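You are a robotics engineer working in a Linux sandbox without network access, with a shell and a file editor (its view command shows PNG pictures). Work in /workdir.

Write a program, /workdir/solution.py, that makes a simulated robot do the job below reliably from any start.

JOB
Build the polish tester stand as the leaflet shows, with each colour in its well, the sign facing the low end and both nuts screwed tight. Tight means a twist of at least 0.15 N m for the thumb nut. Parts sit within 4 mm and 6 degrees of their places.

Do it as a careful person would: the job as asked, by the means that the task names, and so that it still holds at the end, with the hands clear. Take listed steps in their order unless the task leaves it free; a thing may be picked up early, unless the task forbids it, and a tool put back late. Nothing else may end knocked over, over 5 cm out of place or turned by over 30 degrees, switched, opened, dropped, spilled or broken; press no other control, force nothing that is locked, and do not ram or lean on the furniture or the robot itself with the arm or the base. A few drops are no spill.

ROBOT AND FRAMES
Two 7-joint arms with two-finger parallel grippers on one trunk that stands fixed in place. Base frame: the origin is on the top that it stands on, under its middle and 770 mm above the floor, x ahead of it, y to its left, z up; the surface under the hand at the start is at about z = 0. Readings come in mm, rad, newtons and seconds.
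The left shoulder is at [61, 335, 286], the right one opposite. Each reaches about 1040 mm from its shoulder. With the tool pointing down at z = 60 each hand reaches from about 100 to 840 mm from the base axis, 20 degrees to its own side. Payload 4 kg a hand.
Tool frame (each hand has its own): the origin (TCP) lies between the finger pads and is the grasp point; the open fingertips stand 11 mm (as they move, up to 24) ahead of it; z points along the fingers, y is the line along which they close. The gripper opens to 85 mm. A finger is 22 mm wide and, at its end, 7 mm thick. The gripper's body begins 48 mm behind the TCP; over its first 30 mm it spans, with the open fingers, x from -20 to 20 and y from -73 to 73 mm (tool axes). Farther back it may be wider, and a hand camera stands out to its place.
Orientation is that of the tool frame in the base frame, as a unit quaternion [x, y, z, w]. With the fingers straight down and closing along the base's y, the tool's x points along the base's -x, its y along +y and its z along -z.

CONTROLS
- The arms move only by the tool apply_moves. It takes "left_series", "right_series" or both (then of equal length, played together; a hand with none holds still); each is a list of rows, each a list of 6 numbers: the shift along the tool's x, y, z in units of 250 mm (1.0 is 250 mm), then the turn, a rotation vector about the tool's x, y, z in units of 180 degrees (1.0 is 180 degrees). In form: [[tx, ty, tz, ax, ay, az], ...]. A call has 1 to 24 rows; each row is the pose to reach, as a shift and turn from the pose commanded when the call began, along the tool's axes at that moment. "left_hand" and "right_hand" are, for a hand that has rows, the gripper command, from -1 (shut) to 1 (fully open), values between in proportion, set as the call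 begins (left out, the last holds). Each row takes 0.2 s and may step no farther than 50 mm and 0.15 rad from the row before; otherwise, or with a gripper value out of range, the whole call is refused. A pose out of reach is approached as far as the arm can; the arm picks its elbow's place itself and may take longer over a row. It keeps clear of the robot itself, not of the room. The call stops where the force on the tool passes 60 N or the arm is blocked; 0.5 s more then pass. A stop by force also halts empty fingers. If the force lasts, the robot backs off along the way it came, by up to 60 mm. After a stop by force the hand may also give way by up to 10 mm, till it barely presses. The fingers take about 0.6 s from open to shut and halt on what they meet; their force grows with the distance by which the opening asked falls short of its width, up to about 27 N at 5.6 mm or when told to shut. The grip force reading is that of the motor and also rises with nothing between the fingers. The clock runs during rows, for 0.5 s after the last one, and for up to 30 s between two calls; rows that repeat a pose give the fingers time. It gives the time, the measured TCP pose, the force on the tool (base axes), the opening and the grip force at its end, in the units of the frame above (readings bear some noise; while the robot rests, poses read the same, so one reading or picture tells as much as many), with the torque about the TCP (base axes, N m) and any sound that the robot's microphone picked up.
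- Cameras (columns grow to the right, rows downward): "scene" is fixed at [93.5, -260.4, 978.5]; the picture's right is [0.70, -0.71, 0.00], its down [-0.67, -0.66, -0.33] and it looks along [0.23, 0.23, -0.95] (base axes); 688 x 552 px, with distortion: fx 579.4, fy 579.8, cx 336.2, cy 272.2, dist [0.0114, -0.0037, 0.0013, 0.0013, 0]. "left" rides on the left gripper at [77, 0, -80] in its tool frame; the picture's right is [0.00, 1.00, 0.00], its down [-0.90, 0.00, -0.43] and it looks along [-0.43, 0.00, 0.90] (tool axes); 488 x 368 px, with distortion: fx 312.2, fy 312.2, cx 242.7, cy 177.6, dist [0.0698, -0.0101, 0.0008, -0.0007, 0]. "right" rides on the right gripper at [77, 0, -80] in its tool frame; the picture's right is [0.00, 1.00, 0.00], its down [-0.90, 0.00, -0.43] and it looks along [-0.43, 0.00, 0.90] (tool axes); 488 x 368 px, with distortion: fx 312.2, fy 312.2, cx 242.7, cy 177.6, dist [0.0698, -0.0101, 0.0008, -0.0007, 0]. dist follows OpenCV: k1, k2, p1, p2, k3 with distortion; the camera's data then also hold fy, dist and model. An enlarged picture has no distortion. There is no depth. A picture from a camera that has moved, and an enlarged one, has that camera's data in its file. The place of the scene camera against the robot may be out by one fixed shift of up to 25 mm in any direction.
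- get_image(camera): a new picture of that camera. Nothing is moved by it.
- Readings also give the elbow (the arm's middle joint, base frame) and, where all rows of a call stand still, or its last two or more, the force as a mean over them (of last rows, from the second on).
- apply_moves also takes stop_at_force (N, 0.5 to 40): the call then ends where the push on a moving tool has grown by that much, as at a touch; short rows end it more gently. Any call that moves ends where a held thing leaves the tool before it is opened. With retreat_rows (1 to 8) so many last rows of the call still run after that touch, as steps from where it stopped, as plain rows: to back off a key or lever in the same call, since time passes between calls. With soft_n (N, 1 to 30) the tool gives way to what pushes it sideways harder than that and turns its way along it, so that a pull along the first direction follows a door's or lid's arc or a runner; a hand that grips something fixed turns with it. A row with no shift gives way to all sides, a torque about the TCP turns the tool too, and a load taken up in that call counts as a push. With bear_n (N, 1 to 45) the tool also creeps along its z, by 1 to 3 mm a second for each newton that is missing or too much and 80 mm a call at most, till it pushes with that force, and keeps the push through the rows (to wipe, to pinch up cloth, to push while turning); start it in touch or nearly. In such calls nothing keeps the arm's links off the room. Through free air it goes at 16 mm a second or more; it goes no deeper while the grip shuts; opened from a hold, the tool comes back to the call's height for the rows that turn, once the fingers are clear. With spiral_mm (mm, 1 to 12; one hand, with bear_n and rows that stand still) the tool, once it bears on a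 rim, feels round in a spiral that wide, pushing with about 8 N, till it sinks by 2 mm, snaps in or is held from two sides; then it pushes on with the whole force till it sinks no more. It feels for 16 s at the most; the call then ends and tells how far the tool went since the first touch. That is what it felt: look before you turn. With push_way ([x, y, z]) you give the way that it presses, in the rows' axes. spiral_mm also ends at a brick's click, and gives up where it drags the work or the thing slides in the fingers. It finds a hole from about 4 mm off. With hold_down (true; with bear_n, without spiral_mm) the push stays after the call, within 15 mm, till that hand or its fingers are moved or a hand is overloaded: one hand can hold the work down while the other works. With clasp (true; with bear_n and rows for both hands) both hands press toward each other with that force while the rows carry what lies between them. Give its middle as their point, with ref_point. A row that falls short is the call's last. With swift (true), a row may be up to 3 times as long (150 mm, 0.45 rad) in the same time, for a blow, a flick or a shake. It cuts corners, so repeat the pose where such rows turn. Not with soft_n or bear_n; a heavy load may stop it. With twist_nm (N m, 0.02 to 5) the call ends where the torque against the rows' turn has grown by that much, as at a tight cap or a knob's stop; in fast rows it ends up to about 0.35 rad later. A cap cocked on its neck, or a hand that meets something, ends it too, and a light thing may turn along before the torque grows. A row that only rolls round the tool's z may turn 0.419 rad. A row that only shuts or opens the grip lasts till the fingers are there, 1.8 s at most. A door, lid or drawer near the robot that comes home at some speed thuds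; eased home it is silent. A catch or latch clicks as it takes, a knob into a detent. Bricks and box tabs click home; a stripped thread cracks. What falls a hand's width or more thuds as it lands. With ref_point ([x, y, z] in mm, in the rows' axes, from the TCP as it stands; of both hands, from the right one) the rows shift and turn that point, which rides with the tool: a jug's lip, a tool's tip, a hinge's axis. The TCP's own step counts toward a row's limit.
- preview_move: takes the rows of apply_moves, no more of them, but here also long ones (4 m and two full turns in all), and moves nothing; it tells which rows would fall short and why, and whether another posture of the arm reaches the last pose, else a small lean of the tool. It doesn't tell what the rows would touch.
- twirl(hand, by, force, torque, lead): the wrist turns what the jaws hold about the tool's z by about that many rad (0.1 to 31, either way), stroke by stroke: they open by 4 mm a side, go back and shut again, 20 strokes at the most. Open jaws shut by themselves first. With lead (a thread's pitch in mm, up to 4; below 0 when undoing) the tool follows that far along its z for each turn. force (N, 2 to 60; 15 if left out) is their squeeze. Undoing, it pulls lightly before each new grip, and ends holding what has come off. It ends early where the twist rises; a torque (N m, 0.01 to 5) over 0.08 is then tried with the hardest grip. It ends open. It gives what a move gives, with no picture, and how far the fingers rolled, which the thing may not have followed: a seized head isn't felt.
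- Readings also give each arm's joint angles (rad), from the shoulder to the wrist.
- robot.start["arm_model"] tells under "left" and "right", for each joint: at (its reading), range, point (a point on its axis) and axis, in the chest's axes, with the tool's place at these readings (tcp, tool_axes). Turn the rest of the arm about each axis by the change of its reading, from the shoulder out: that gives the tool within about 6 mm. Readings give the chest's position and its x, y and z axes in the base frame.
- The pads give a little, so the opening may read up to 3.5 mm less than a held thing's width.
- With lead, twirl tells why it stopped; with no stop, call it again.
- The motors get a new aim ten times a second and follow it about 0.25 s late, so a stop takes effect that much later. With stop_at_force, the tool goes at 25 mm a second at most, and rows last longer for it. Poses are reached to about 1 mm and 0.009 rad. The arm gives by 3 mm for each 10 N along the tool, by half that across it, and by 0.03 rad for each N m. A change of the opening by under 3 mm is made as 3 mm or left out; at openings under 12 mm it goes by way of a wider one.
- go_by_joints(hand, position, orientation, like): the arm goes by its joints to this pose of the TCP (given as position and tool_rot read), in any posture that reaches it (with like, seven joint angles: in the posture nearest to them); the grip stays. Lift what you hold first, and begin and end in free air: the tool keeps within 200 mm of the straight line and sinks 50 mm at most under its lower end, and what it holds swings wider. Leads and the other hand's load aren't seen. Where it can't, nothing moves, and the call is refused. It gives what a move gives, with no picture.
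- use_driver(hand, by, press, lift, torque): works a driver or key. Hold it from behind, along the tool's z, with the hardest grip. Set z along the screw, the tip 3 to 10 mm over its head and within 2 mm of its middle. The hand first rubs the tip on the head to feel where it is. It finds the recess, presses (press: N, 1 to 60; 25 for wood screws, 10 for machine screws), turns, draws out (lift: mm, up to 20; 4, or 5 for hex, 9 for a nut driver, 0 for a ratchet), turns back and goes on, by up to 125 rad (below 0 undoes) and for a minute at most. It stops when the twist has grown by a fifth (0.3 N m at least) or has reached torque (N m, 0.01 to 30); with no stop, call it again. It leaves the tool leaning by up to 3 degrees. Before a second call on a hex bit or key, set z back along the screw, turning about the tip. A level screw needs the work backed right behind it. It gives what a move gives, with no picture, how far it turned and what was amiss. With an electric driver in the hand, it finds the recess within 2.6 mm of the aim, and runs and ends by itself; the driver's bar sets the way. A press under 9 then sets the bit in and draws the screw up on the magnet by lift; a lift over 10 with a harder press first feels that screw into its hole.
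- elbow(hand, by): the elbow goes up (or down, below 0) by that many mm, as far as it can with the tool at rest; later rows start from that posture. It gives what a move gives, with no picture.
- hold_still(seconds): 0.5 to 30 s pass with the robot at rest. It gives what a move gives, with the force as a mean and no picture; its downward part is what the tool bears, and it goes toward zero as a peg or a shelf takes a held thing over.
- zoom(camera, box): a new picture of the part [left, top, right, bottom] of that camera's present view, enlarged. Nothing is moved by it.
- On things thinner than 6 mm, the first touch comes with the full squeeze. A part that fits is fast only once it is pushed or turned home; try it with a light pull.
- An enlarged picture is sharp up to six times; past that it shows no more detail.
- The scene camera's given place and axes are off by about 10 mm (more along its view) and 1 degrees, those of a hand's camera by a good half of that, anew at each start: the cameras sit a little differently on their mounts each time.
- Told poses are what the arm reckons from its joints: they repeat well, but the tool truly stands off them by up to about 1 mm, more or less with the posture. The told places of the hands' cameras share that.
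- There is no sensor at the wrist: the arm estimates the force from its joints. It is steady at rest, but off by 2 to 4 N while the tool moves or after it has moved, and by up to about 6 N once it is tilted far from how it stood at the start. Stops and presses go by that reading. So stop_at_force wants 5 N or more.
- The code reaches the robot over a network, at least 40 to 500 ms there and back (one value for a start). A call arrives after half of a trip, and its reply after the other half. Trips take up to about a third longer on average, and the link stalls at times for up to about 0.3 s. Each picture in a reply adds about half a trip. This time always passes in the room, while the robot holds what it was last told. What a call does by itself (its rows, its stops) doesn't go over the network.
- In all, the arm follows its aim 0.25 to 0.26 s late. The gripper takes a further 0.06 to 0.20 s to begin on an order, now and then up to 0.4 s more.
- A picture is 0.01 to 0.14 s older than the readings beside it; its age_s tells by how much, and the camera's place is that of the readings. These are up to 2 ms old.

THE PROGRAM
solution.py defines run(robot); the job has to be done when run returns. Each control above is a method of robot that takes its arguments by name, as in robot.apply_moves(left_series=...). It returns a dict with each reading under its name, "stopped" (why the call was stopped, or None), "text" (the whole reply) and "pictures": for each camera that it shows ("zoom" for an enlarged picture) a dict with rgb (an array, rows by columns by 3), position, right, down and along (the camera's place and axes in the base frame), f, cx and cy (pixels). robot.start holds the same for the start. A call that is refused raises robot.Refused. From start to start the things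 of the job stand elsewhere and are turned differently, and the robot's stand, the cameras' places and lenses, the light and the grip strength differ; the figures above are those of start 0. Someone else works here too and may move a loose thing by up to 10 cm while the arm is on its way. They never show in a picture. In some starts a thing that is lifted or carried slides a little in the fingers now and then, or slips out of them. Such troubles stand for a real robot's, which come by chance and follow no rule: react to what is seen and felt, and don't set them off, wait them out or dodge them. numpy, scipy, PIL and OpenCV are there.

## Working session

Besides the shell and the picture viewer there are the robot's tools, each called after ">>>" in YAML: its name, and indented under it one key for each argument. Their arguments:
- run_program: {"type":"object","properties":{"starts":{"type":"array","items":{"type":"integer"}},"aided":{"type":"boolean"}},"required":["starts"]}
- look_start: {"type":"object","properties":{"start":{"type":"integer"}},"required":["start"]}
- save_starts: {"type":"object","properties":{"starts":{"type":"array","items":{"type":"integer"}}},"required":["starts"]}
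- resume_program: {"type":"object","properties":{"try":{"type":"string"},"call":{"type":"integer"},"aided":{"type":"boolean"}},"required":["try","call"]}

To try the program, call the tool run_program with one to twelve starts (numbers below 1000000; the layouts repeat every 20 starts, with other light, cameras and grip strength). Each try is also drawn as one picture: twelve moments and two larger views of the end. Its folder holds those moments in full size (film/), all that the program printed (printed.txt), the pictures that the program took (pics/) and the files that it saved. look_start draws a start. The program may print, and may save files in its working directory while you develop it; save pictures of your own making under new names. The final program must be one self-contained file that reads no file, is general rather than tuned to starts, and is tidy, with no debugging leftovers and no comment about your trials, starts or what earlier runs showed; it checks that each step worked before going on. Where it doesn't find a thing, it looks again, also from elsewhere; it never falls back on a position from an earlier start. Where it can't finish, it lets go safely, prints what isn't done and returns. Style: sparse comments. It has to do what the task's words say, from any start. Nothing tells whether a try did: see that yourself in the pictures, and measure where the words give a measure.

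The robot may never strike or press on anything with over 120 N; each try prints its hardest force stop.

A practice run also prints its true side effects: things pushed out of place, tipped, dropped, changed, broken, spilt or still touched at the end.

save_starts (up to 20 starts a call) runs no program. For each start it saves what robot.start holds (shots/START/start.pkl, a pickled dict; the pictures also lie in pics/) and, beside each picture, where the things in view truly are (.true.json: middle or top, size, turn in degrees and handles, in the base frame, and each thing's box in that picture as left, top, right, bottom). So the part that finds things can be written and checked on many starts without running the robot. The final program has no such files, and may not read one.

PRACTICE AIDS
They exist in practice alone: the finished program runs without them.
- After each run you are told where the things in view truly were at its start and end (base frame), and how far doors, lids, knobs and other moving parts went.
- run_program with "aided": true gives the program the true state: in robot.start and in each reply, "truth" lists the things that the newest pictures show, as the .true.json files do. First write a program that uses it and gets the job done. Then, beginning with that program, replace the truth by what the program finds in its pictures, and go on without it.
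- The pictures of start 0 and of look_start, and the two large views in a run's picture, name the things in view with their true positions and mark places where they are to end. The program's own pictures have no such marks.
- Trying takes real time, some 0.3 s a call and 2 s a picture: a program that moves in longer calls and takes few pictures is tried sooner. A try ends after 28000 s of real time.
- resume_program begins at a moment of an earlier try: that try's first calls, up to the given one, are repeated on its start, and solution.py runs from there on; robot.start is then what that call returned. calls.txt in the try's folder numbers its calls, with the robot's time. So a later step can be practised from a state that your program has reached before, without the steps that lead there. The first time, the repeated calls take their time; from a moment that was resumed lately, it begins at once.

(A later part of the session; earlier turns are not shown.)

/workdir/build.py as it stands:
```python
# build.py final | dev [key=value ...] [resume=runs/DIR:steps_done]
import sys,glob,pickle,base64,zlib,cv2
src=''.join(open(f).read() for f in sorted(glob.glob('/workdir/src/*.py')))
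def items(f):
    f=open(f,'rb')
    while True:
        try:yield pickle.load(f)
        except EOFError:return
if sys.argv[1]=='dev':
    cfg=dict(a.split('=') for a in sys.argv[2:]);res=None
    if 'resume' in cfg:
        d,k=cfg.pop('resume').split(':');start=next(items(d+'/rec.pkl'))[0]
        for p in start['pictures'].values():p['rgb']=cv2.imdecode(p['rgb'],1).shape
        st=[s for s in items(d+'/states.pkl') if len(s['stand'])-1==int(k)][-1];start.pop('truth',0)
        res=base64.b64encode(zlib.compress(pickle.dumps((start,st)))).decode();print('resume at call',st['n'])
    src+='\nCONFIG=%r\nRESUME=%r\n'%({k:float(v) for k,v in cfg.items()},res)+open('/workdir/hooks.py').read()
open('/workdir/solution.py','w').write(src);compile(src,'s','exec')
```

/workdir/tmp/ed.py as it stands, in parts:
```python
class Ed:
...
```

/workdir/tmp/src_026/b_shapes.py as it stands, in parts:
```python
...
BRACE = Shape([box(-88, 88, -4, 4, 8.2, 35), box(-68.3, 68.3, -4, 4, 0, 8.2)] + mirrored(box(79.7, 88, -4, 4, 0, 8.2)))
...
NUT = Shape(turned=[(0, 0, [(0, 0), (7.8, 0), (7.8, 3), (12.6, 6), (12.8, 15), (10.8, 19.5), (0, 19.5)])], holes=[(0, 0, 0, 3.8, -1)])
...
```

```bash
cd /workdir && cat src/e_scene.py
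```

```text
# ---------------------------------------------------------------- what stands where

COLOURS = (("red", "orange", "yellow"), ("green", "blue", "purple"))     # front and back row, left to right from the gold strip
TABLE_LO, TABLE_HI, CELL = np.array([40.0, -640.0]), np.array([700.0, 620.0]), 10.0


def sight_base(view, like):
    """The base as one picture alone shows it near a pose, or None."""
    near = like[:2, 3]
    _, T = search([view], [Body(BASE, UPRIGHT, "brown")], heading(like) + rad(np.arange(-12, 13, 2.0)), near - 45, near + 45, count=1)[0]
    base = Body(BASE, T)
    toward = pose(base.middle, turn(swing_to(UP, unit(view.T[:3, 3] - base.middle))))
    snap([view], [base], toward, lattice((14, 1.4), (14, 1.4), (32, 4), yaw=(3, 1.5)))
    snap([view], [base], toward, lattice((3, 0.75), (3, 0.75), (9, 3), yaw=(2, 0.5)))
    fit([view], [base], [Freedom([base], base.T, 10, 2)], reaches=(2, 1))
    snap([view], [base], base.T, lattice((12, 0.6), (12, 0.6)))
    fit([view], [base], [Freedom([base], base.T, 10, 2)], reaches=(2, 1, 0.5))
    share, count = agreement([view], base)
    return base if share > 0.5 and count > 300 else None


def tipped(part, tilts):
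    """Poses of a round part about its middle, with its axis so many degrees off the upright, toward all sides."""
    return [part.frame @ rz(a) @ ry(tilt) @ at(*-part.shape.middle) for tilt in rad(tilts)
            for a in np.linspace(0, 2 * np.pi, 1 + round(17 * np.sin(tilt)), endpoint=False)]


class Scene:
    def __init__(self):
        self.base = Body(BASE, None, "brown", "base")
        self.leaflet = Body(LEAFLET, None, "white", "leaflet")
        self.boards = [Body(shape, None, "board", "board") for shape in BOARDS]
        self.parts = [Body(TRAY, None, "pink", "tray") for _ in range(2)] + [Body(SIGN, None, "black", "sign")]
        self.parts += [Body(BOTTLE, None, c, c + " tester") for row in COLOURS for c in row]
        self.parts += [Body(SIDE, None, "white", "side") for _ in range(2)] + [Body(BRACE, None, "white", "brace")]
        self.parts += [Body(NUT, None, "gold", "nut") for _ in range(2)]
        self.stand, self.racks, self.bare = [self.base], [], None
        self.order = self.read_leaflet()

    def read_leaflet(self):
        """Gives each part its slot and the bodies that take it. Returns the parts in the order of the leaflet's steps."""
        sides, trays, testers = self.of(SIDE), self.of(TRAY), {p.colour: p for p in self.of(BOTTLE)}
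        both = [(side, np.array([x, 0, 0])) for side, x in zip(sides, (-SPAN, SPAN))]
        steps = [(side, at(p[0], 0, FLOOR_Z), []) for side, p in both]
        steps += [(self.of(BRACE)[0], at(0, NOTCH_Y, FLOOR_Z + NOTCH_Z - 8.2), both)]
        steps += [(tray, at(0, y, FLOOR_Z + z), both) for tray, y, z in zip(trays, PEG_Y, STEP_Z)]
        steps += [(testers[colour], at(x, y, FLOOR_Z + z + WELL_Z), [(tray, np.zeros(3))])
                  for row, tray, y, z in zip(COLOURS, trays, PEG_Y, STEP_Z) for colour, x in zip(row, WELLS)]
        steps += [(self.of(SIGN)[0], at(0, POST_Y, FLOOR_Z + POST_Z), both)]
        steps += [(nut, at(p[0], POST_Y, FLOOR_Z + POST_Z + 8), [(side, np.zeros(3))]) for nut, (side, p) in zip(self.of(NUT), both)]
        for part, slot, mates in steps:
            part.slot, part.mates = slot, mates
        return [step[0] for step in steps]

    def todo(self):
        return [part for part in self.order if part not in self.stand]

    @property
    def centre(self):
        """The middle of the space that the stand takes."""
        return np.r_[(300, 0) if self.base.T is None else self.base.T[:2, 3], 105]

    def of(self, shape):
        return [p for p in self.parts if p.shape is shape]

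    def known(self, *but):
        """The things above board height whose places are known."""
        return [b for b in [self.base, self.leaflet, *self.parts] if b.T is not None and b not in but]

    def fixtures(self):
        """What the hands must keep away from at any height: the robot's posts and whatever borders the work place."""
        out = [Body(MAST, UPRIGHT), Body(SHOULDER_POST, at(60, 330)), Body(SHOULDER_POST, at(60, -330))]
        y = self.centre[1] + np.array([-365, 365])
        if all(b.T is not None for b in self.boards):
            y = np.concatenate([b.points[:, 1] for b in self.boards])
        out += [Body(CLUTTER, at(y=y.max())), Body(CLUTTER, at(y=y.min()) @ rz(np.pi))]
        out += [Body(SHELF, at(y=y.max() + 600)), Body(SHELF, at(y=y.min() - 485))]
        if self.leaflet.T is not None:
            top = place(self.leaflet.T, (0, 320, 0))
            out += [self.leaflet, Body(WALL, at(top[0] + 10, top[1]) @ rz(-QUARTER))]
        return out

    def obstacles(self, *but):
        return self.known(self.leaflet, *but) + self.racks + [b for b in self.boards if b.T is not None] + self.fixtures()

    def ground(self, p):
        """The height of the top under point p."""
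        on_board = any(b.T is not None and b.shape.distance(place(inv(b.T), [p[0], p[1], 4])) < 3 for b in self.boards)
        return BOARD_Z if on_board else 0.0

    def is_resting(self, body):
        """Whether a body lies flat on the table or a board, in one of its usual ways."""
        usual = any(abs(abs(body.T[2, :3]) @ abs(rest[2, :3]) - 1) < (0.02 if body.shape is SIDE else 0.004) for rest in RESTS[body.shape])
        return usual and body.heights[0] < BOARD_Z + 4

    # ---- loose things

    def settle(self, body, views, others):
        """Fits a body that lies about where it is thought to. Returns how well its edges agree."""
        level, slack = body.T[2, 2] > 0.95 and self.is_resting(body), 6 + body.shape.radius / 6
        if body.shape is SIDE and level:
            snap(views, [body], body.T, lattice((7, 1), (7, 1.4), pitch=(10, 1), yaw=(2, 2)), others)
            freedom = body.T, (4, 4, 0.7), (0.5, 3, 3)
        else:
            spin = (0, 1) if abs(body.T[2, 2]) > 0.95 and body.shape in ROUND else (min(12, 450 / body.shape.radius), 70 / body.shape.radius)
            snap(views, [body], body.frame, lattice((slack, 1), (slack, 1), yaw=spin), others)
            freedom = body.frame, (4, 4, 0.7 if level else 2.5), (1.5, 1.5, 4) if level else 5
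        fit(views, [body], [Freedom([body], *freedom)], others, (2, 1, 0.5))
        if body.shape not in ROUND:
            snap(views, [body], body.T, lattice(**{"y" if body.shape is SIDE else "x": (slack, 0.4)}), others)
            fit(views, [body], [Freedom([body], body.frame, 0.5, 0.3)], others, (1, 0.5))
        share, count = agreement(views, body, others)
        return share * count / (count + 10)

    def locate(self, body, views, lo=TABLE_LO, hi=TABLE_HI):
        """Looks for a body between lo and hi and sets its pose if it is there."""
        shape, found, sure = body.shape, [], 0.33
        others = self.known(body, self.leaflet)
        hiding = self.known(body) if body.colour == "white" else [b for b in others if b is not self.base]
        for k, rest in enumerate([UPRIGHT] if shape is NUT else RESTS[shape]):
            T = resting(shape, rest)
            trial = Body(shape, at(z=BOARD_Z / 2) @ T, body.colour)
            found += [(score * (0.85 if k else 1), motion @ T)
                      for score, motion in search(views, [trial], headings_for(shape, T), lo, hi, hiding, count=3)]
        found = sorted((f for f in found if self.is_possible(place(f[1], shape.middle))), key=lambda f: -f[0])
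        for score, T in found[:5]:
            if score > max(0.7 * found[0][0], 0.15):
                trial = Body(shape, at(z=self.ground(place(T, shape.middle))) @ T)
                if shape in (TRAY, SIGN, BRACE):
                    snap(views, [trial], trial.T, lattice((50, 1.5), (5, 1.2), (5, 1.2) if abs(T[2, 2]) < 0.5 else (0, 1)), others)
                merit = np.sqrt(score * self.settle(trial, views, others))
                if merit > sure:
                    body.T, sure = trial.T, merit

    def is_possible(self, p):
        """Whether a loose thing can have its middle at p: not behind the leaflet, nor inside the base or a fixture."""
        if self.leaflet.T is not None:
            x, _, z = place(inv(self.leaflet.T), p)
            if z < 5 and abs(x) < 260:
                return False
        return all(b.gap_to([p]) > 0 for b in [self.base, *self.fixtures()])

    def rediscover(self, part, views, near):
        """Finds a part that may lie in any way near a point, on or against other things, from pictures taken all round it."""
        others, part.T, sure = self.known(part, self.leaflet), None, 0.42
        self.locate(part, views, near[:2] - 150, near[:2] + 150)
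        poses = [] if part.T is None else [part.T]
        part.T = None
        if np.linalg.norm((self.seat(part)[:3, 3] - near)[:2]) < 120:
            poses.append(self.seat(part))
        for T in poses + guess_poses(views, part, self.known(part) + self.racks, near):
            trial = Body(part.shape, T, part.colour)
            for reach in (8, 3):
                snap(views, [trial], trial.frame, lattice(*[(reach, reach / 6)] * 3), others)
                fit(views, [trial], [Freedom([trial], trial.frame, 4, 6)], others, (reach / 2, reach / 3, 1, 0.7))
            shown = [presence(view, trial, others) for view in views]
            merit = likeness(views, trial, others, 0.8) * min(1, 0.5 + 2 * np.mean([p for p in shown if p is not None] or [0]))
            if merit > sure and self.is_possible(trial.middle):
                part.T, sure = trial.T, merit + 0.03

    def study(self, part, views):
        """Tries the ways in which a part may rest where it was seen. The last picture is a close one. Returns how well it agrees."""
        shape, others, eye = part.shape, self.known(part, self.leaflet), views[0].T[:3, 3]
        if shape is not NUT and not self.is_resting(part):
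            fit(views, [part], [Freedom([part], part.frame, 2, 2)], others, (2.5, 1.5, 0.8, 0.5))
            return agreement(views[-1:], part, others, 0.8)[0]
        trials = []
        for T in tipped(part, (0, 90, 180)) if shape is NUT else [part.T]:
            trial = Body(shape, T)
            for level in (0, BOARD_Z):
                ray = part.middle - eye
                height = trial.middle[2] - trial.heights[0] + level
                shifted = Body(shape, at(*(eye + ray * (height - eye[2]) / ray[2] - trial.middle)) @ T)
                odd = level != self.ground(shifted.middle)
                trials.append((self.settle(shifted, views, others) * (0.85 if odd else 1), shifted))
        if shape is NUT and max(t[0] for t in trials) < 0.6:
            trials += [(0.9 * self.settle(trial, views, others), trial) for T in tipped(part, range(0, 181, 18)) for trial in [Body(NUT, T)]]
        best = max(trials, key=lambda t: t[0])[1]
        fit(views[-1:], [best], [Freedom([best], best.frame, (2, 2, 0.2), (0.3, 0.3, 2))], others, (1.5, 0.8, 0.5))
        part.T = best.T
        return agreement(views[-1:], best, others)[0]

    def refit(self, part, views, frame, way):
        """Fits a part that may have slid, mostly one way, and turned in the x-z plane of a frame. Returns how well its edges agree."""
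        others, best, found = self.known(part, self.leaflet), 0, part.T
        slope, step = way @ frame[:3, :3] * (1, 0, 1), min(2.0, 50 / part.shape.radius)
        pitches = (0, -10, 10, -20, 20) if part.shape in ROUND else (0, -5, 5, -10, 10, -16, 16, -24, 24)
        starts = sorted(((far, pitch) for far in (0, 13, 26) for pitch in pitches), key=lambda start: start[0] / 2.5 + abs(start[1]))
        in_view = agreement(views, part, others)[1]
        for k, (far, pitch) in enumerate([(0, 0)] + starts):
            trial = Body(part.shape, moved(frame, [*far * slope, 0, rad(pitch), 0]) @ part.T)
            if k:
                snap(views, [trial], frame, lattice(x=(16, 1), z=(9, 1), pitch=(5, step)), others)
                snap(views, [trial], frame, lattice(x=(3, 0.5), z=(3, 0.5), pitch=(3, step / 2)), others)
            fit(views, [trial], [Freedom([trial], frame, (2, 0.7, 2), (0.5, 1.5, 0.5))], others, (1.5, 1, 0.6, 0.5))
            slide = place(trial.T @ inv(part.T), frame[:3, 3]) - frame[:3, 3]
            doubt = 0.03 * (k > 0) + 0.002 * abs(pitch) + 0.003 * np.linalg.norm(slide) + 0.004 * max(0, -slide @ way)
            share = likeness(views, trial, others) - doubt - 0.5 * max(0, 0.85 - agreement(views, trial, others)[1] / in_view)
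            if share > max(best, 0.3):
                best, found = share, trial.T
            if k and best > (0.66 if k < 8 else 0.56):
                break
        part.T = found
        return best

    def locate_group(self, members, views, headings, lo=TABLE_LO, hi=TABLE_HI):
        """Looks for bodies that stand in a fixed way to each other, given as (body, pose in the group). Tells if they were found."""
        others, sure = self.known(*(b for b, _ in members)), 0.25
        group = [Body(b.shape, T, b.colour) for b, T in members]
        for score, motion in search(views, group, headings, lo, hi, others, 5.0, 3):
            trial = [Body(b.shape, motion @ b.T) for b in group]
            snap(views, trial, trial[0].frame, lattice((14, 1.4), (14, 1.4), yaw=(3, 0.75)), others)
            fit(views, trial, [Freedom(trial, trial[0].frame, (4, 4, 0.7), (0.2, 0.2, 3))], others, (2, 1))
            merit = np.sqrt(max(score, 0) * np.mean([agreement(views, b, others + trial, 1.0)[0] for b in trial]))
            if merit > sure:
                sure = merit
                for (body, _), found in zip(members, trial):
                    body.T = found.T
        return sure > 0.25

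    def find_all(self, views):
        """Finds whatever has no place yet."""
        if self.leaflet.T is None:
            self.locate_group([(self.leaflet, resting(LEAFLET, rx(rad(55))))], views, rad(np.arange(-120, -59, 2.0)), (500, -400), (850, 400))
        for board, shape, places in zip(self.boards, (BRACE, SIDE), ([(0, 34)], [(40, 40), (95, 40)])):
            racked = [(part, at(*xy, BOARD_Z)) for part, xy in zip(self.of(shape), places)]
            if board.T is None and self.locate_group([(board, UPRIGHT), *racked], views, rad(np.arange(0, 360, 4.0))):
                self.racks += [Body(RACKS[shape], board.T @ T) for _, T in racked]
        for part in self.parts:
            if part.T is None:
                self.locate(part, views)

    def update(self, view, held=None):
        """Looks again for each loose part in view that isn't where it was."""
        for part in self.parts:
            if part.T is not None and part not in (held, *self.stand):
                shown = presence(view, part, self.known(part, self.leaflet))
                if shown is not None and shown < 0.12:
                    part.forget()
        for part in self.parts:
            if part.T is None and part.last is not None:
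                self.locate(part, [view], part.last[:2] - 140, part.last[:2] + 140)

    def map_table(self, views):
        """Notes how far each cell of the table is from anything that the pictures don't show as bare wood."""
        evidence = Evidence(views, TABLE_LO, TABLE_HI, CELL, self.known())
        bare = evidence.level("wood", 0) + evidence.level("board", 0) > 0.6
        self.bare = CELL * cv2.distanceTransform(np.pad(bare.astype(np.uint8), 1), cv2.DIST_L2, 3)[1:-1, 1:-1]

    def spots_for(self, part):
        """Poses in which a part could be left on a free piece of a board or of the table, the best first."""
        P = np.dstack([TABLE_LO + CELL * np.indices(self.bare.shape)[::-1].transpose(1, 2, 0), 0 * self.bare])
        gaps = lambda bodies, z: np.min([b.shape.distance(carry(inv(b.T), P + z * UP)) for b in bodies if b.T is not None] + [0 * self.bare + 70], 0)
        things, off_board = self.known(part) + self.racks + self.fixtures(), gaps(self.boards, BOARD_Z / 2)
        room, spots = np.minimum(gaps(things, 14), gaps(things, 45)), []
        levels = {BOARD_Z: np.where(off_board < -3, room, 0), 0.0: np.min([room, off_board + 15, self.bare - 10], 0)}
        for rest in STANCES[part.shape]:
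            turns = [0] if part.shape in ROUND and rest is UPRIGHT else rad(np.arange(0, 360, 30))
            for T in [rz(a) @ resting(part.shape, rest) for a in turns]:
                outline = cv2.convexHull(np.rint(carry(T, part.shape.edges[:, 0])[:, :2] / CELL + 12).astype(np.int32))
                footprint = cv2.fillConvexPoly(np.zeros((25, 25), np.uint8), outline, 1)
                fits = np.array([cv2.erode(level.astype(np.float32), footprint, borderValue=0) for level in levels.values()])
                merit = np.where(fits.max(0) > 20, fits.max(0) - 0.08 * np.linalg.norm(P - self.base.middle, axis=2), -np.inf)
                for _ in range(3 if len(turns) > 1 else 7):
                    cell = np.unravel_index(merit.argmax(), merit.shape)
                    if np.isfinite(merit[cell]):
                        spots.append((merit[cell] + 100 * (rest is UPRIGHT), at(*P[cell][:2], list(levels)[fits[:, cell[0], cell[1]].argmax()]) @ T))
                    merit[np.linalg.norm(P - P[cell], axis=2) < 130] = -np.inf
        return [T for _, T in sorted(spots, key=lambda spot: -spot[0])]

    # ---- the stand

    def set_stand(self):
        """Sets the base level on the table and each fitted part in its slot."""
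        T = at(*self.base.T[:2, 3]) @ rz(heading(self.base.T))
        for body in self.stand:
            body.T = T @ body.slot

    def fit_stand(self, views, slack):
        """Fits the stand, each part of it with a little play. Returns how well the edges agree, or None if few are in view."""
        others = self.known(self.leaflet, *self.stand)
        self.set_stand()
        snap(views, self.stand, self.base.frame, lattice((slack, slack / 10), (slack, slack / 10), yaw=(slack / 3, slack / 12)), others)
        play = [Freedom([b], b.T, (0.4, 0.4, 0.15), (0.1, 0.5 if b.shape is SIDE else 0.1, 0.2)) for b in self.stand[1:]]
        fit(views, self.stand, [Freedom(self.stand, self.base.frame, (3, 3, 0.8), (0.15, 0.15, 1.5)), *play], others, (2, 1, 0.6, 0.5))
        return self.stand_agreement(views, 80)

    def stand_agreement(self, views, least):
        shares, counts = np.array([agreement(views, b, self.known(self.leaflet)) for b in self.stand]).T
        return shares @ counts / counts.sum() if counts.sum() > least else None

    def line_up(self, view):
        """Corrects the pose of a far camera by how the stand lies in its picture. Tells if the picture is fit for use."""
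        others, trial = self.known(self.leaflet, *self.stand), [Body(b.shape, b.T) for b in self.stand]
        toward = pose(self.base.middle + 60 * UP, view.T[:3, :3])
        snap([view], trial, toward, lattice((9, 0.6), (9, 0.6)), others)
        view.T = self.base.T @ inv(trial[0].T) @ view.T
        fit([view], self.stand, [Freedom([view], toward, 2, 0.15)], others, (1.5, 1, 0.7))
        return (self.stand_agreement([view], 15) or 0) > 0.35

    def follow_stand(self, view):
        """Finds the stand again in a wide picture, also if it has been moved. Tells if that worked."""
        before = self.base.T
        for _ in range(2):
            shown = self.fit_stand([view], 9.0)
            colour = presence(view, self.base, self.known(self.leaflet, *self.stand))
            if shown is not None and shown > (0.42 if colour is None or colour > 0.2 else 0.6):
                return True
            near, headings = before[:2, 3], heading(before) + rad(np.arange(-60, 61, 3.0))
            self.locate_group([(b, b.slot) for b in self.stand], [view], headings, near - 140, near + 140)
        self.base.T = before
        self.set_stand()
        return False

    def seat(self, part):
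        """Where a part belongs, going by the bodies that take it."""
        T = self.base.T @ part.slot
        offsets = [place(inv(T) @ mate.T @ inv(mate.slot) @ part.slot, p) - p for mate, p in part.mates if mate in self.stand]
        if not offsets:
            return T
        swing = (offsets[-1][1] - offsets[0][1]) / (2 * SPAN)
        return T @ at(*np.mean(offsets, 0)[:2]) @ rz(swing)

    def is_home(self, part):
        """Whether a part sits in its place. A nut may still be high on its stud; once turned, it would lift the stand with it."""
        if part.T is None:
            return False
        D = np.abs(part.points - carry(nearest_twin(part.shape, self.seat(part), part.T), part.shape.edges[:, 0])).max(0)
        return all(D < (40 if part.strokes else (3.5, 3.5, 9 if part.shape is NUT else 3.5)))

    def is_loose(self, part):
        return part.T is not None and part not in self.stand and not self.is_home(part)

    def is_in_the_way(self, part):
        """Whether a part lies loose on the stand."""
        return self.is_loose(part) and (np.abs(carry(inv(self.base.T), part.points)[:, :2]) < (95, 78)).all(1).any()

    def is_pinned(self, part):
        """Whether a part fitted later holds this one down."""
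        return any(b.gap_to(part.points + 4 * UP) < -1 for b in self.order[self.order.index(part) + 1:] if self.is_home(b))

    def neighbour(self, part):
        """The loose part nearest to one, if it is close enough to keep a hand from it."""
        gaps = {p: p.gap_to(part.points) for p in self.parts if p is not part and self.is_loose(p)}
        return min((p for p in gaps if gaps[p] < 50), key=gaps.get, default=None)

    def verify(self, part, views):
        """Counts a part to the stand if the pictures show it in its place. If they don't, it is loose or lost. Tells which."""
        seat = part.T = self.seat(part)
        others, seated = self.known(part, self.leaflet), Body(part.shape, seat)
        fit(views, [seated], [Freedom([seated], seated.frame, 0.4, 0.15)], others, (1.5, 1, 0.6, 0.5))
        share = self.refit(part, views, part.frame @ pose(R=seat[:3, :3]) @ rz(QUARTER * (part.shape is SIDE)), UP)
        if likeness(views, seated, others) > share - 0.06:
            part.T = seated.T
        shown = [p for p in (presence(view, part, others) for view in views) if p is not None]
        coloured = max(shown or [1]) > 0.1 or (share > 0.6 and (part.shape is not BOTTLE or part in self.stand))
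        fitted = share > 0.35 and coloured and self.is_home(part) and part.T[2, 3] < seat[2, 3] + 3
        self.stand = [b for b in self.stand if b is not part] + [part] * bool(fitted)
        if fitted:
            part.T = seat
        elif share < 0.5 or not coloured:
            part.forget()
        return fitted
```

```bash
cd /workdir && python3 build.py dev steps=99 setbacks=25 minutes=170 >/dev/null; cp tmp/solution_026.py /tmp/x.py; time python3 tmp/t88.py; cat runs/026_start199/printed.txt | head -30; sed -n 100,205p runs/026_start199/calls.txt | cut -c1-120 | awk '{printf "%s; ", $0}' | cut -c1-3000
```

```text
True [ 285.39 -120.76   14.69]
97 0.80 True tool (-18.0 -0.2 -69.7 | 0.1 -0.3 0.3) 0.57 (-8.3 -1.5 -0.8 | -0.5 -1.1 0.3) (-7.8 -1.3 71.2 | -0.4 -0.8 0.0) 72.5 slack 0.46 room -5.2 2.1
True [ 285.78 -120.55   15.03]
121 0.78 True tool (-17.8 -0.6 -69.6 | -0.0 0.0 0.2) 0.63 (-0.5 -1.5 -0.4 | -0.5 0.1 0.3) (0.4 -1.0 71.5 | -0.6 0.1 0.2) 71.7 slack 0.43 room 2.1 2.2
125 0.72 True tool (0.5 -2.3 -2.0 | 0.4 0.5 -0.1) 0.73 (-1.1 -1.9 0.4 | -0.4 -0.4 -0.1) (0.1 0.6 2.2 | -0.0 -0.9 -0.1) 3.6 slack 0.44 room 0.8 2.1
129 0.75 True tool (-9.9 -3.2 -43.0 | 0.4 -0.8 -0.1) 0.79 (-1.5 -1.8 0.5 | -0.5 -0.2 -0.3) (-0.4 1.6 44.7 | -0.1 0.7 -0.3) 45.7 slack 0.44 room 0.7 2.1
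141 0.72 True tool (1.6 -2.8 -2.1 | 0.2 -0.3 -0.2) 0.69 (-1.5 -2.0 0.8 | -0.5 -1.3 -0.1) (0.4 1.0 2.5 | -0.3 -0.9 0.1) 4.0 slack 0.45 room -0.9 1.8
True [ 285.66 -120.73   14.95]
165 0.79 True tool (-17.9 -0.1 -70.4 | 0.1 -0.2 0.3) 0.65 (0.2 -1.5 -1.1 | -0.5 -0.4 0.3) (1.0 -1.4 71.5 | -0.5 -0.2 0.0) 71.9 slack 0.44 room 2.1 2.2
174 0.72 True tool (0.7 -2.5 -3.1 | 0.1 0.1 0.2) 0.70 (-1.3 -2.0 -0.2 | -0.4 -0.2 0.0) (0.2 0.6 2.7 | -0.3 -0.3 -0.2) 3.2 slack 0.44 room 1.0 1.6
178 0.76 True tool (-10.0 -3.4 -44.1 | 0.2 -0.5 -0.1) 0.82 (-1.2 -1.8 -0.4 | -0.4 0.1 -0.2) (0.3 1.6 44.8 | -0.2 0.5 -0.2) 45.6 slack 0.43 room 1.1 2.2
186 0.73 True tool (0.8 -2.6 -2.6 | 0.4 -0.2 0.0) 0.73 (-1.0 -1.9 0.2 | -0.3 -0.8 -0.1) (0.2 0.9 2.5 | 0.1 -0.6 -0.2) 3.4 slack 0.44 room -0.3 2.1
190 0.77 True tool (-10.5 -2.8 -42.8 | -0.0 -1.1 -0.5) 0.83 (-0.6 -1.8 0.2 | -0.4 -0.6 -0.2) (-0.3 1.0 44.4 | -0.3 0.5 0.3) 45.1 slack 0.44 room 0.1 2.2
196 0.75 True tool (-0.0 -2.5 -2.5 | 0.5 -0.7 -0.1) 0.73 (-0.8 -1.9 0.5 | -0.5 -1.3 -0.1) (-0.6 0.9 2.9 | 0.0 -0.6 -0.2) 3.9 slack 0.45 room -0.7 2.0
brace: it doesn't go in from this grip
brace: it doesn't go in from this grip
brace: it doesn't go in from this grip
100 199.4 s apply_moves; 101 203.2 s apply_moves; 102 203.3 s zoom; 103 205.6 s apply_moves; 104 205.7 s zoom; 105 208.0 s apply_moves; 106 211.0 s apply_moves; 107 212.2 s apply_moves; 108 213.4 s apply_moves; 109 213.6 s zoom; 110 216.5 s apply_moves; 111 216.7 s zoom; 112 219.9 s apply_moves; 113 220.0 s zoom; 114 221.2 s apply_moves; 115 223.1 s apply_moves; 116 224.1 s apply_moves; 117 225.3 s apply_moves; 118 229.6 s apply_moves; 119 229.7 s zoom; 120 231.9 s apply_moves; 121 232.0 s zoom; 122 232.2 s zoom; 123 234.8 s apply_moves; 124 240.0 s apply_moves; 125 240.1 s zoom; 126 240.4 s zoom; 127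 242.0 s apply_moves; 128 242.9 s apply_moves; 129 243.0 s zoom; 130 243.2 s zoom; 131 244.3 s apply_moves; 132 245.8 s apply_moves; 133 249.8 s apply_moves; 134 253.8 s apply_moves; 135 255.4 s apply_moves; 136 259.4 s apply_moves; 137 263.5 s apply_moves; 138 266.6 s apply_moves; 139 270.6 s apply_moves; 140 272.0 s apply_moves; 141 272.1 s zoom; 142 272.4 s zoom; 143 274.0 s apply_moves; 144 275.3 s apply_moves; 145 279.4 s apply_moves; 146 279.5 s zoom; 147 281.8 s apply_moves; 148 281.9 s zoom; 149 284.1 s apply_moves; 150 287.1 s apply_moves; 151 288.3 s apply_moves; 152 289.5 s apply_moves; 153 289.7 s zoom; 154 292.6 s apply_moves; 155 292.8 s zoom; 156 296.0 s apply_moves; 157 296.1 s zoom; 158 297.3 s apply_moves; 159 299.4 s apply_moves; 160 300.4 s apply_moves; 161 301.6 s apply_moves; 162 306.0 s apply_moves; 163 306.1 s zoom; 164 308.4 s apply_moves; 165 308.5 s zoom; 166 308.7 s zoom; 167 311.4 s apply_moves; 168 313.1 s apply_moves; 169 317.1 s apply_moves; 170 318.8 s apply_moves; 171 322.9 s apply_moves; 172 326.9 s apply_moves; 173 330.3 s apply_moves; 174 330.4 s zoom; 175 330.7 s zoom; 176 332.1 s apply_moves; 177 332.9 s apply_moves; 178 333.1 s zoom; 179 333.3 s zoom; 180 334.4 s apply_moves; 181 335.9 s apply_moves; 182 340.0 s apply_moves; 183 341.7 s apply_moves; 184 345.7 s apply_moves; 185 349.4 s apply_moves; 186 349.5 s zoom; 187 349.8 s zoom; 188 351.2 s apply_moves; 189 352.1 s apply_moves; 190 352.2 s zoom; 191 352.4 s zoom; 192 353.7 s apply_moves; 193 356.0 s apply_moves; 194 360.0 s apply_moves; 195 363.7 s apply_moves; 196 363.8 s zoom; 197 364.0 s zoom; 198 365.7 s apply_moves; 199 366.9 s apply_moves; 200 370.9 s apply_moves; 201 371.0 s zoom; 202 373.3 s apply_moves; 203 373.4 s zoom; 204 375.7 s apply_moves; 205 378.5 s apply_moves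; 
real	0m5.025s
user	0m9.390s
sys	0m0.092s
```

```bash
cd /workdir && cat src/g_plan.py; sed -n 1,244p src/f_arm.py
```

```text
# ---------------------------------------------------------------- choosing grips

BACK = 40.0          # the hand comes and goes along its fingers from this far
PLAY = 14.0          # the fingers open this much wider than what they take

# Where a part may be taken: a point between the pads, the closing axis, the width there,
# how far the fingertips may reach past the point (best first) and a price.
X, Y = np.eye(3)[:2]
HOLDS = {SIDE: [((0, POST_Y, 134), X, 10, [30, 23, 17], 0), ((0, 0, 54), X, 10, [8], 0.8),
                ((0, POST_Y, 90), Y, 24, [2, -2, -5], 1.5), ((0, POST_Y, 120), Y, 24, [2, -3.5], 2.0)],
         BRACE: [((x, 0, 22), Y, 8, [13], abs(x) / 80) for x in (0, -16, 16)] + [((x, 0, 17.5), UP, 35, [1.5, -3], 1) for x in (-25, 25)],
         TRAY: [((x, 0, 7.5), Y, 44, [5, 2], abs(x) / 60) for x in (0, -22, 22)] + [((x, 0, 7.5), UP, 15, [0], 1) for x in (-22, 22)],
         SIGN: [((0, 0, 38), Y, 8, [14], 0), ((0, 0, 28), X, 80.4, [6, 3, -3], 1.5)],
         BOTTLE: [((0, 0, 58), Y, 18, [12, 5], 0), ((0, 0, 19), Y, 31, [10, 4], 0.7)],
         NUT: [((0, 0, 11), Y, 25.5, [4, 1, -2], 0)]}


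def opening(width):
    return min(width + PLAY, 85.0)


@lru_cache
def grips_of(shape):
    """Tool poses in the part's frame, their widths and their prices."""
    grips = []
    for point, axis, width, depths, price in HOLDS[shape]:
        shut, wide = hand_balls(width + 1.6, width), hand_balls(opening(width), width)
        pad = np.array([(x - 10.5, width / 2 - 0.7, fingertip(width) - z - 0.5) for x in range(22) for z in range(36)])
        for rank, depth in enumerate(depths):
            for y in (axis, -axis):
                for a in rad(np.arange(-180, 180, 15)):
                    z = turn(y * a) @ (Y if axis is UP else -UP)
                    G = pose(point + z * (depth - fingertip(width)), np.c_[np.cross(y, z), y, z])
                    free = all((shape.distance(carry(G @ at(z=-back), B[:, :3])) - B[:, 3]).min() > 0.3
                               for B, back in ((shut, 0), (wide, 0), (wide, 15)))
                    contact = np.sum(shape.distance(carry(G, pad)) < 0)
                    if free and contact > 8 + shape.radius / 3:
                        camera_behind = shape is SIDE and G[1, 0] > 0.5
                        grips.append((G, width, price + 0.25 * rank + 0.3 * abs(a) + 0.6 * camera_behind + max(0, 5 - contact / 9)))
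    return tuple(np.array(column) for column in zip(*grips))


def clearance(P, radii, bodies):
    """How far balls at points P (..., 3) keep from the table and from the bodies."""
    radii = np.broadcast_to(radii, P.shape[:-1]).ravel()
    P = P.reshape(-1, 3)
    least = min((P[:, 2] - radii).min(), 60.0)
    for body in bodies:
        near = np.linalg.norm(P - body.middle, axis=1) - radii < body.shape.radius + least
        if near.any():
            least = min(least, (body.shape.distance(carry(inv(body.T), P[near])) - radii[near]).min())
    return least


def room_for(arm, poses, gap, width, bodies):
    """How far the hand and the forearm keep from everything at these poses. The bulky parts must keep 3 mm more."""
    poses, B = np.array(poses), hand_balls(gap, width)
    P = np.concatenate([carry(poses, B[:, :3]), arm.limb(poses)[:, :6]], 1)
    return clearance(P, np.r_[B[:, 3] + 3 * (B[:, 3] > 10), np.full(6, 55)], bodies)


def stations(T):
    """The poses that a hand passes as it takes a thing or leaves it."""
    return np.array([T, T @ at(z=-BACK), at(z=45) @ T, T @ at(z=-BACK / 2), at(z=20) @ T, at(z=90) @ T, at(z=50) @ T @ at(z=-BACK)])


def twins(shape, T):
    """Poses that look the same as T, as far as they offer other grips."""
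    if shape not in ROUND:
        return [T] if shape in (SIDE, SIGN) else [T, T @ rz(np.pi)]
    if abs(T[2, 2]) > 0.95:
        return [T @ rz(a) for a in rad(np.arange(0, 180, 15))]
    return [T @ rz(np.arctan2(T[2, 1], T[2, 0]))]


class Leg:
    """One pick and place: the part is taken at start and left at end, which is its seat or a spot on the table."""

    def __init__(self, arm, G, width, start, end, final):
        self.arm, self.G, self.width, self.start, self.end, self.final = arm, G, width, start, end, final
        self.doubted = False

    def abandon(self):
        """The part is now to be put down on any free spot."""
        self.final, self.end = False, None


def plan(arms, shape, source, goals, spots, bodies, whim, allowed=None):
    """The first leg of the cheapest way from source to one of the goals, which may lead over one or two of the spots. None if there is no way."""
    G, widths, prices = grips_of(shape)
    groups = [twins(shape, source), [twin for T in goals for twin in twins(shape, T)]] + [twins(shape, T) for T in spots]
    owner = np.concatenate([[k] * len(group) for k, group in enumerate(groups)]).astype(int)
    placings = np.array([T for group in groups for T in group])
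    tools = placings[None] @ G[:, None]
    B = hand_balls(40.0, 20.0)
    B = B[B[:, 3] > 10]
    lowest = (tools[..., 2, :3] @ B[:, :3].T - B[:, 3]).min(-1) + tools[..., 2, 3]
    tilt = np.arccos(np.clip(-tools[..., 2, 2], -1, 1))
    cost = []
    for arm in arms:
        slack = np.min([arm.solve(T)[1] for T in (tools, tools @ at(z=-BACK), at(z=45) @ tools)], 0)
        ease = tilt ** 2 + 0.6 * tilt + 0.06 / (np.abs(slack) + 0.04) + 0.8 * (arm.solve(at(z=170) @ tools)[1] < 0)
        cost.append(np.where((slack > 0) & (lowest > 3) & (tilt < 1.6), ease, np.inf))
    cost = np.array(cost)
    if allowed is not None:
        cost[:, :, owner == 1] += np.where(allowed(G), 0, np.inf)[:, None]
    price = prices + np.array([[0.15 * arm.watching] for arm in arms]) + whim(2, 1) + whim(2, len(G))
    checked = np.zeros(cost.shape, bool)
    for _ in range(900):
        total, stops = cheapest(cost, owner, price, len(groups))
        if not np.isfinite(total):
            return None
        fresh = [s for s in stops if not checked[s]]
        if not fresh:
            (h, g, start), (_, _, end) = stops[:2]
            return Leg(arms[h], G[g], widths[g], placings[start], placings[end], owner[end] == 1)
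        for h, g, k in fresh:
            room = room_for(arms[h], stations(tools[g, k]), opening(widths[g]), widths[g], bodies)
            cost[h, g, k] += 1.2 / room if room > 0.8 else np.inf
            checked[h, g, k] = True
    return None


def cheapest(cost, owner, price, count):
    """The cheapest chain of grips from group 0 to group 1 of the placings, as (price, [(hand, grip, placing), ...])."""
    flat, price = cost.reshape(-1, cost.shape[2]), price.ravel()
    reach, trail, best = np.r_[0, np.full(count - 1, np.inf)], [[] for _ in range(count)], (np.inf, [])
    for _ in range(3 if count > 2 else 1):
        taking = flat + reach[owner]
        taken = taking.argmin(1)
        leaving = (taking.min(1) + price)[:, None] + flat
        grip, value = leaving.argmin(0), leaving.min(0)
        reach, before, trail = np.full(count, np.inf), trail, [[] for _ in range(count)]
        for k in np.argsort(-value):
            if np.isfinite(value[k]) and owner[k] > 0:
                hand, g = divmod(grip[k], cost.shape[1])
                reach[owner[k]] = value[k]
                trail[owner[k]] = before[owner[taken[grip[k]]]] + [(hand, g, taken[grip[k]]), (hand, g, k)]
        best = min(best, (reach[1], trail[1]), key=lambda way: way[0])
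        reach[1] = np.inf
        reach += 2.0
    return best


# ---------------------------------------------------------------- the arms

class Setback(Exception):
    """A step failed in a way that another attempt may mend."""


class Slip(Setback):
    def __init__(self, part):
        super().__init__("it slipped out of the fingers")
        self.part = part


@lru_cache
def hand_balls(gap, shut):
    """Balls (x, y, z, radius) that cover the hand: its fingers open to gap, reaching as far as they do at width shut."""
    g, tip, own = gap / 2, fingertip(shut), fingertip(gap)
    joint, knuckle = np.array([g + 25.5, own - 51]), np.array([np.interp(gap, [0, 40, 85], [55, 61, 62]), np.interp(gap, [0, 85], [-63, -87])])
    finger = [(x, g + 3.5, tip - 3.5 - d, 3.5) for x in (-7.5, 0, 7.5) for d in (0, 7, 15, 24, 33)]
    finger += [(x, g + 10, own - d, 5) for x in (-4, 4) for d in (14, 22, 30, 37)]
    finger += [(x, g + y, own - d, 6.5) for x in (-8, 8) for y, d in ((9, 44), (17, 45))]
    finger += [(x, *p, 8) for x in (-7, 7) for p in np.linspace(joint, knuckle, 4)]
    finger += [(x, *p, 6) for x in (-14, 14) for p in np.linspace((g + 8, own - 46), (13, -72), 3)]
    body = [(0, y, -68, 20) for y in (-16, 0, 16)] + [(0, y, -92, 25) for y in (-22, 22)] + [(-46, y, z, 19) for y in (-6, 6) for z in (-88, -104)]
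    body += [(77, 0, -84, 21), (55, 0, -95, 12), (0, 0, -120, 42), (55, -25, -170, 32), (55, 25, -170, 32)]
    body += [(0, 0, z, 48) for z in (-160, -200, -240, -280, -315)]
    return np.array(finger + [(x, -y, z, r) for x, y, z, r in finger] + body, float)


def paced(poses, step, swing):
    """Rows along a path, none longer than step (mm) or swing (rad), easing in and out."""
    u = np.r_[0, np.cumsum([max(d / step, w / swing) for d, w in map(apart, poses, poses[1:])])]
    weights = np.r_[0.5, np.ones(int(np.ceil(u[-1] - 1))), 0.5] if u[-1] > 0.5 else np.ones(1)
    at_rows = np.interp(np.cumsum(weights) / weights.sum() * u[-1], u + 1e-9 * np.arange(len(u)), np.arange(len(u)))
    return [between(poses[k], poses[k + 1], s - k) for s in at_rows for k in [min(int(s), len(u) - 2)]]


class Arm:
    def __init__(self, robot, hand):
        self.robot, self.hand, self.side = robot, hand, 1 if hand == "left" else -1
        model = robot.start["arm_model"][hand]
        P = np.array(model["point"], float)
        self.shoulder = np.r_[P[0, :2], P[1, 2]] + robot.start["chest position"]
        self.upper, self.fore, self.tool = (np.linalg.norm(b - a) for a, b in ((P[1], P[3]), (P[3], P[5]), (P[5], model["tcp"])))
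        self.signs = np.array([-self.side, 1, self.side, 1, self.side, 1, self.side])
        self.other = self.held = self.grasp = self.leg = None
        self.watching, self.axis, self.balked = False, None, False
        self.note(robot.start)
        picture = robot.start["pictures"][hand]
        self.camera = inv(self.T) @ camera_pose(picture)
        self.lens = picture["f"], np.array([picture["cx"], picture["cy"]]), np.array(picture["rgb"].shape[1::-1])
        self.mount, self.wood = np.eye(4), None

    def note(self, reply):
        read = lambda name: np.array(reply[self.hand + "_" + name], float)
        self.T = pose(read("position"), Rotation.from_quat(read("tool_rot")).as_matrix())
        self.joints, self.gap = read("joint angles") * self.signs, float(read("finger_gap"))
        self.force, self.torque, self.elbow = read("ft_force"), read("torque"), read("elbow")
        self.aim = self.T
        self.carry_along()
        return reply

    def carry_along(self):
        if self.held:
            self.held.T = self.T @ self.grasp

    # ---- kinematics, with the elbow up

    def solve(self, T):
        """Joint angles for a pose or a stack of them, and how far (rad) they are from the nearest limit."""
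        w = T[..., :3, 3] - self.tool * T[..., :3, 2] - self.shoulder
        a1, r = np.arctan2(w[..., 1], w[..., 0]), np.hypot(w[..., 0], w[..., 1])
        a4 = np.arccos(np.clip((r ** 2 + w[..., 2] ** 2 - self.upper ** 2 - self.fore ** 2) / (2 * self.upper * self.fore), -1, 1))
        a2 = np.arctan2(r, w[..., 2]) - np.arctan2(self.fore * np.sin(a4), self.upper + self.fore * np.cos(a4))
        c, s, C, S = np.cos(a1), np.sin(a1), np.cos(a2 + a4), np.sin(a2 + a4)
        forearm = np.stack([c * C, s * C, -S, -s, c, 0 * c, c * S, s * S, C], -1).reshape(*a1.shape, 3, 3)
        R = forearm @ T[..., :3, :3]
        a5, a6, a7 = np.arctan2(R[..., 1, 2], R[..., 0, 2]), np.arccos(np.clip(R[..., 2, 2], -1, 1)), np.arctan2(-R[..., 2, 1], R[..., 2, 0])
        slack = np.min([2.1 - abs(a1), 2.1 - abs(a2), 2.49 - a4, a4 - 0.3, 2.4 - abs(a5),
                        2.0 - a6, a6 - 0.25, 2.92 - abs(a7), r / 500 - 0.28], 0)
        return np.stack([a1, a2, 0 * a1, a4, a5, a6, a7], -1), slack

    def forward(self, a):
        return (at(*self.shoulder) @ rz(a[0]) @ ry(a[1]) @ at(z=self.upper) @ ry(a[3]) @ at(z=self.fore)
                @ rz(a[4]) @ ry(a[5]) @ rz(a[6] + np.pi) @ at(z=self.tool))

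    def limb(self, poses):
        """Points along the forearm and the upper arm, from the wrist up, for a stack of poses."""
        a = self.solve(poses)[0]
        elbow = self.shoulder + self.upper * np.c_[np.cos(a[:, 0]) * np.sin(a[:, 1]), np.sin(a[:, 0]) * np.sin(a[:, 1]), np.cos(a[:, 1])]
        wrist = poses[:, :3, 3] - self.tool * poses[:, :3, 2]
        return np.concatenate([np.linspace(wrist, elbow, 6, axis=1), np.linspace(elbow, self.shoulder + 0 * elbow, 6, axis=1)[:, 1:4]], 1)

    def links(self, T=None):
        """The post, the upper arm, the forearm and the hand as bodies, where they are or at a pose."""
        T, elbow = (self.T, self.elbow) if T is None else (T, self.limb(T[None])[0, 5])
        ends = (self.shoulder, elbow), (elbow, place(T, (0, 0, -self.tool)))
        limbs = [Body(LINK, pose(a, turn(swing_to(UP, unit(b - a))))) for a, b in ends]
        return [Body(SHOULDER_POST, at(*self.shoulder[:2])), *limbs, Body(HAND, T)]

    @property
    def housing(self):
        """The shoulder joint, which stands out to both sides of the arm."""
        return Body(SHOULDER, at(*self.shoulder) @ rz(self.joints[0]) @ rx(QUARTER))

    def balls(self, poses):
        """Centres and radii of balls that cover the arm, the hand and its load at some poses."""
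        poses, B = np.array(poses), np.array([(0, 0, -25, 65), (15, 0, -100, 90), (20, 0, -175, 75), (0, 0, -245, 55)], float)
        if self.held:
            B = np.r_[B, [[*place(self.grasp, self.held.shape.middle), self.held.shape.radius]]]
        a = self.solve(poses)[0][:, 0]
        hubs = self.shoulder + np.c_[-np.sin(a), np.cos(a), 0 * a][:, None] * [[40], [-40]]
        P = np.concatenate([carry(poses, B[:, :3]), self.limb(poses), hubs], 1)
        return P.reshape(-1, 3), np.tile(np.r_[B[:, 3], np.full(9, 55), 20, 20], len(poses))

    def spacing(self, poses, others=None):
        """How far the arm, at any of these poses, keeps from the other one, where that is or at any of those."""
        (P, r), (Q, s) = self.balls(poses), self.other.balls([self.other.T] if others is None else others)
        return (np.linalg.norm(P[:, None] - Q, axis=-1) - r[:, None] - s).min()

    def lowest(self, T):
        """The height of the lowest point of the hand and what it holds, at a pose or a stack of them."""
        B = hand_balls(60.0, 0.0)
        if self.held:
            B = np.r_[B, np.pad(carry(self.grasp, self.held.shape.edges[::3, 0]), ((0, 0), (0, 1)))]
        return (T[..., 2, :3] @ B[:, :3].T - B[:, 3]).min(-1) + T[..., 2, 3]

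    def sweep(self, A, B):
        """A path between two poses on which every joint turns evenly and the height changes evenly."""
        a, b = self.solve(A)[0], self.solve(B)[0]
        if A is self.T or abs(a[6]) > 2.6:
            a[6] = self.joints[6] + wrap(a[6] - self.joints[6])
        s = np.linspace(0, 1, 4 + int(max(4 * np.abs(b - a).max(), apart(A, B)[0] / 45)))
        path = [self.forward(a + (b - a) * t) for t in s]
        for T, t in zip(path, s):
            T[2, 3] = max(T[2, 3] - 40, A[2, 3] * (1 - t) + B[2, 3] * t)
        return [A, *path[1:-1], B]

    # ---- moving

    def play(self, rows, gap=None, **options):
        """Runs through poses. Rows count from the robot's last aim, which is kept track of. Returns why it stopped early, if it did."""
        for k in range(0, len(rows), 24):
            steps, last = [inv(self.aim) @ T for T in rows[k:k + 24]], rows[k:k + 24][-1]
            call = {self.hand + "_series": [np.r_[D[:3, 3] / 250, turn_of(D) / np.pi].tolist() for D in steps]}
            if gap is not None and k == 0:
                call[self.hand + "_hand"] = float(np.clip(gap / 42.6 - 1, -1, 1))
            reply = self.note(self.robot.apply_moves(**call, **options))
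            if self.held and (self.gap < self.leg.width - 5 or "left the tool" in (reply["stopped"] or "")):
                part, self.held = self.held, None
                part.forget()
                self.grip(max(self.gap, opening(self.leg.width)))
                raise Slip(part)
            self.balked |= "would meet" in reply["text"]
            distance, angle = apart(self.T, last)
            if reply["stopped"] or distance > 7 or angle > 0.06:
                return reply["stopped"] or "it fell short"
            if "out of reach" not in reply["text"]:
                self.aim = last
        return None

    def go(self, *legs, gap=None, brisk=False):
        """Moves along paths one after another; a path is a pose or a list of poses."""
        pace, rows = (70, 0.25) if brisk and not self.held else (44, 0.135), [self.aim]
        for leg in legs:
            path = [rows[-1], *(leg if isinstance(leg, list) else [leg])]
            if len(rows) == 1 or np.dot(apart(path[0], path[-1]), (1, 100)) > 0.5:
                rows += paced(path, *pace)
        why = self.play(rows[1:] + rows[-1:], gap, **({"swift": True} if pace[0] > 50 else {}))
        if why:
            reached = np.argmin([np.dot(apart(self.T, row), (1, 200)) for row in rows])
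            self.play(paced([self.aim, *rows[max(reached - 2, 0):max(reached, 1)][::-1]], 44, 0.135))
            raise Setback(f"the {self.hand} arm stopped: {why}")
        self.aim = between(self.aim, self.T, 0.3)

    def feel(self, T, force=7.0, step=5.0):
        """Moves straight to a pose unless something is in the way. Returns whether something was."""
        n = int(np.clip(np.ceil(max(np.divide(apart(self.aim, T), (step, 0.05)))), 1, 24))
        return bool(self.play([between(self.aim, T, (k + 1) / n) for k in range(n)], stop_at_force=force))

    def grip(self, gap):
        self.play([self.aim], gap)

    def wiggle(self, sweeps):
        """Bears lightly on what the load has met and slides it to and fro by each of the sweeps, till it sinks. Tells if it did."""
        height, down = self.T[2, 3], at(z=-2.5) @ self.aim
        for sweep in sweeps:
            self.play([at(*sweep * k / 3) @ down for k in (0, 1, 2, 3, 3, 2, 1, 0, -1, -2, -3, -3, -2, -1, 0, 1, 0)])
            if self.T[2, 3] < height - 1.4:
                return True
        return False

    def roll(self, T, gap):
        """Opens the fingers, then rolls the tool about its axis to a pose."""
        angle = turn_of(inv(self.aim) @ T)[2]
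        rows = [self.aim @ rz(a) for a in np.r_[0, 0, np.linspace(0, angle, 2 + int(abs(angle) / 0.41))]]
        if self.play(rows + paced([rows[-1], T], 10, 0.1), gap):
            raise Setback("the fingers met something")

    def tighten(self, torque):
        """Gives what is between the fingers a short turn. Tells if it resisted with this torque."""
        return "torque asked" in (self.note(self.robot.twirl(hand=self.hand, by=0.8, force=25, torque=torque))["stopped"] or "")

    @property
    def sag(self):
        """How much lower the elbow is than it could be."""
        return self.shoulder[2] + self.upper * np.cos(self.solve(self.T)[0][1]) - self.elbow[2]

    @property
    def is_cramped(self):
        return self.sag > 45 or abs(self.joints[2]) > 1.0

    def straighten(self):
        """Brings the arm back to its plain posture with the elbow up. The tool ends where it is."""
        if self.sag > 45:
            self.note(self.robot.elbow(hand=self.hand, by=round(self.sag)))
        if abs(self.joints[2]) > 0.6:
            with suppress(self.robot.Refused):
                self.note(self.robot.go_by_joints(hand=self.hand, position=self.T[:3, 3].tolist(), like=(self.solve(self.T)[0] * self.signs).tolist(),
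                                                  orientation=Rotation.from_matrix(self.T[:3, :3]).as_quat().tolist()))

    # ---- looking

    def look(self, points=None, margin=12.0):
        """A picture of everything in view, or an enlarged one of some points with a margin (mm) round them."""
        f, centre, size = self.lens
        lo, hi = np.zeros(2), size.astype(float)
        if points is not None:
            Q = carry(inv(self.T @ self.camera @ self.mount), points)
            uv, pad = f * Q[:, :2] / np.maximum(Q[:, 2:], 20) + centre, f * margin / np.maximum(Q[:, 2:], 20)
            a, b = np.clip((uv - pad).min(0), 0, size), np.clip((uv + pad).max(0), 0, size)
            half = size / 2 * np.clip(((b - a) / size).max(), 0.2, 1)
            middle = np.clip((a + b) / 2, half, size - half)
            lo, hi = middle - half, middle + half
        picture = self.robot.zoom(camera=self.hand, box=[int(round(v)) for v in (*lo, *hi)])["pictures"]["zoom"]
        self.T = camera_pose(picture) @ inv(self.camera)
        self.carry_along()
        fingers = [Body(finger_shape(round(arm.gap)), arm.T) for arm in (self, self.other)]
        view = View(picture, self.mount, fingers + self.links()[:2] + self.other.links())
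        view.arm, view.wood = self, wood_tone(view, tone(WOOD) if self.wood is None else self.wood, self.wood is not None)
        if self.wood is None:
            self.wood = view.wood
        return view
```

```bash
cd /workdir && python3 - <<'E'
exec(open('tmp/ed.py').read())
with Ed('src/h_job.py') as r:
    r("""        depth = 6.7 if part.shape is NUT else 3.0
""","""        depth = CAUGHT.get(part.shape, 3.0)
""")
    r("""# How a side enters its slot""","""# Up to what height over its seat a part is caught by what takes it, where that is more than usual.
CAUGHT = {BRACE: 4.5, NUT: 6.7}
# How a side enters its slot""")
E
python3 build.py dev steps=99 setbacks=25 minutes=170; ls tmp/t8*.py; grep -l "plain\|slope" tmp/t8*.py; cat src/hooks.py 2>/dev/null | head -80; ls; cat build.py
```

```text
tmp/t8.py
tmp/t80.py
tmp/t81.py
tmp/t82.py
tmp/t83.py
tmp/t84.py
tmp/t85.py
tmp/t86.py
tmp/t87.py
tmp/t88.py
build.py
dev.py
exp
hooks.py
mont.py
pics
replay.py
runs
shots
solution.py
src
start0
tmp
# build.py final | dev [key=value ...] [resume=runs/DIR:steps_done]
import sys,glob,pickle,base64,zlib,cv2
src=''.join(open(f).read() for f in sorted(glob.glob('/workdir/src/*.py')))
def items(f):
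    f=open(f,'rb')
    while True:
        try:yield pickle.load(f)
        except EOFError:return
if sys.argv[1]=='dev':
    cfg=dict(a.split('=') for a in sys.argv[2:]);res=None
    if 'resume' in cfg:
        d,k=cfg.pop('resume').split(':');start=next(items(d+'/rec.pkl'))[0]
        for p in start['pictures'].values():p['rgb']=cv2.imdecode(p['rgb'],1).shape
        st=[s for s in items(d+'/states.pkl') if len(s['stand'])-1==int(k)][-1];start.pop('truth',0)
        res=base64.b64encode(zlib.compress(pickle.dumps((start,st)))).decode();print('resume at call',st['n'])
    src+='\nCONFIG=%r\nRESUME=%r\n'%({k:float(v) for k,v in cfg.items()},res)+open('/workdir/hooks.py').read()
open('/workdir/solution.py','w').write(src);compile(src,'s','exec')
```

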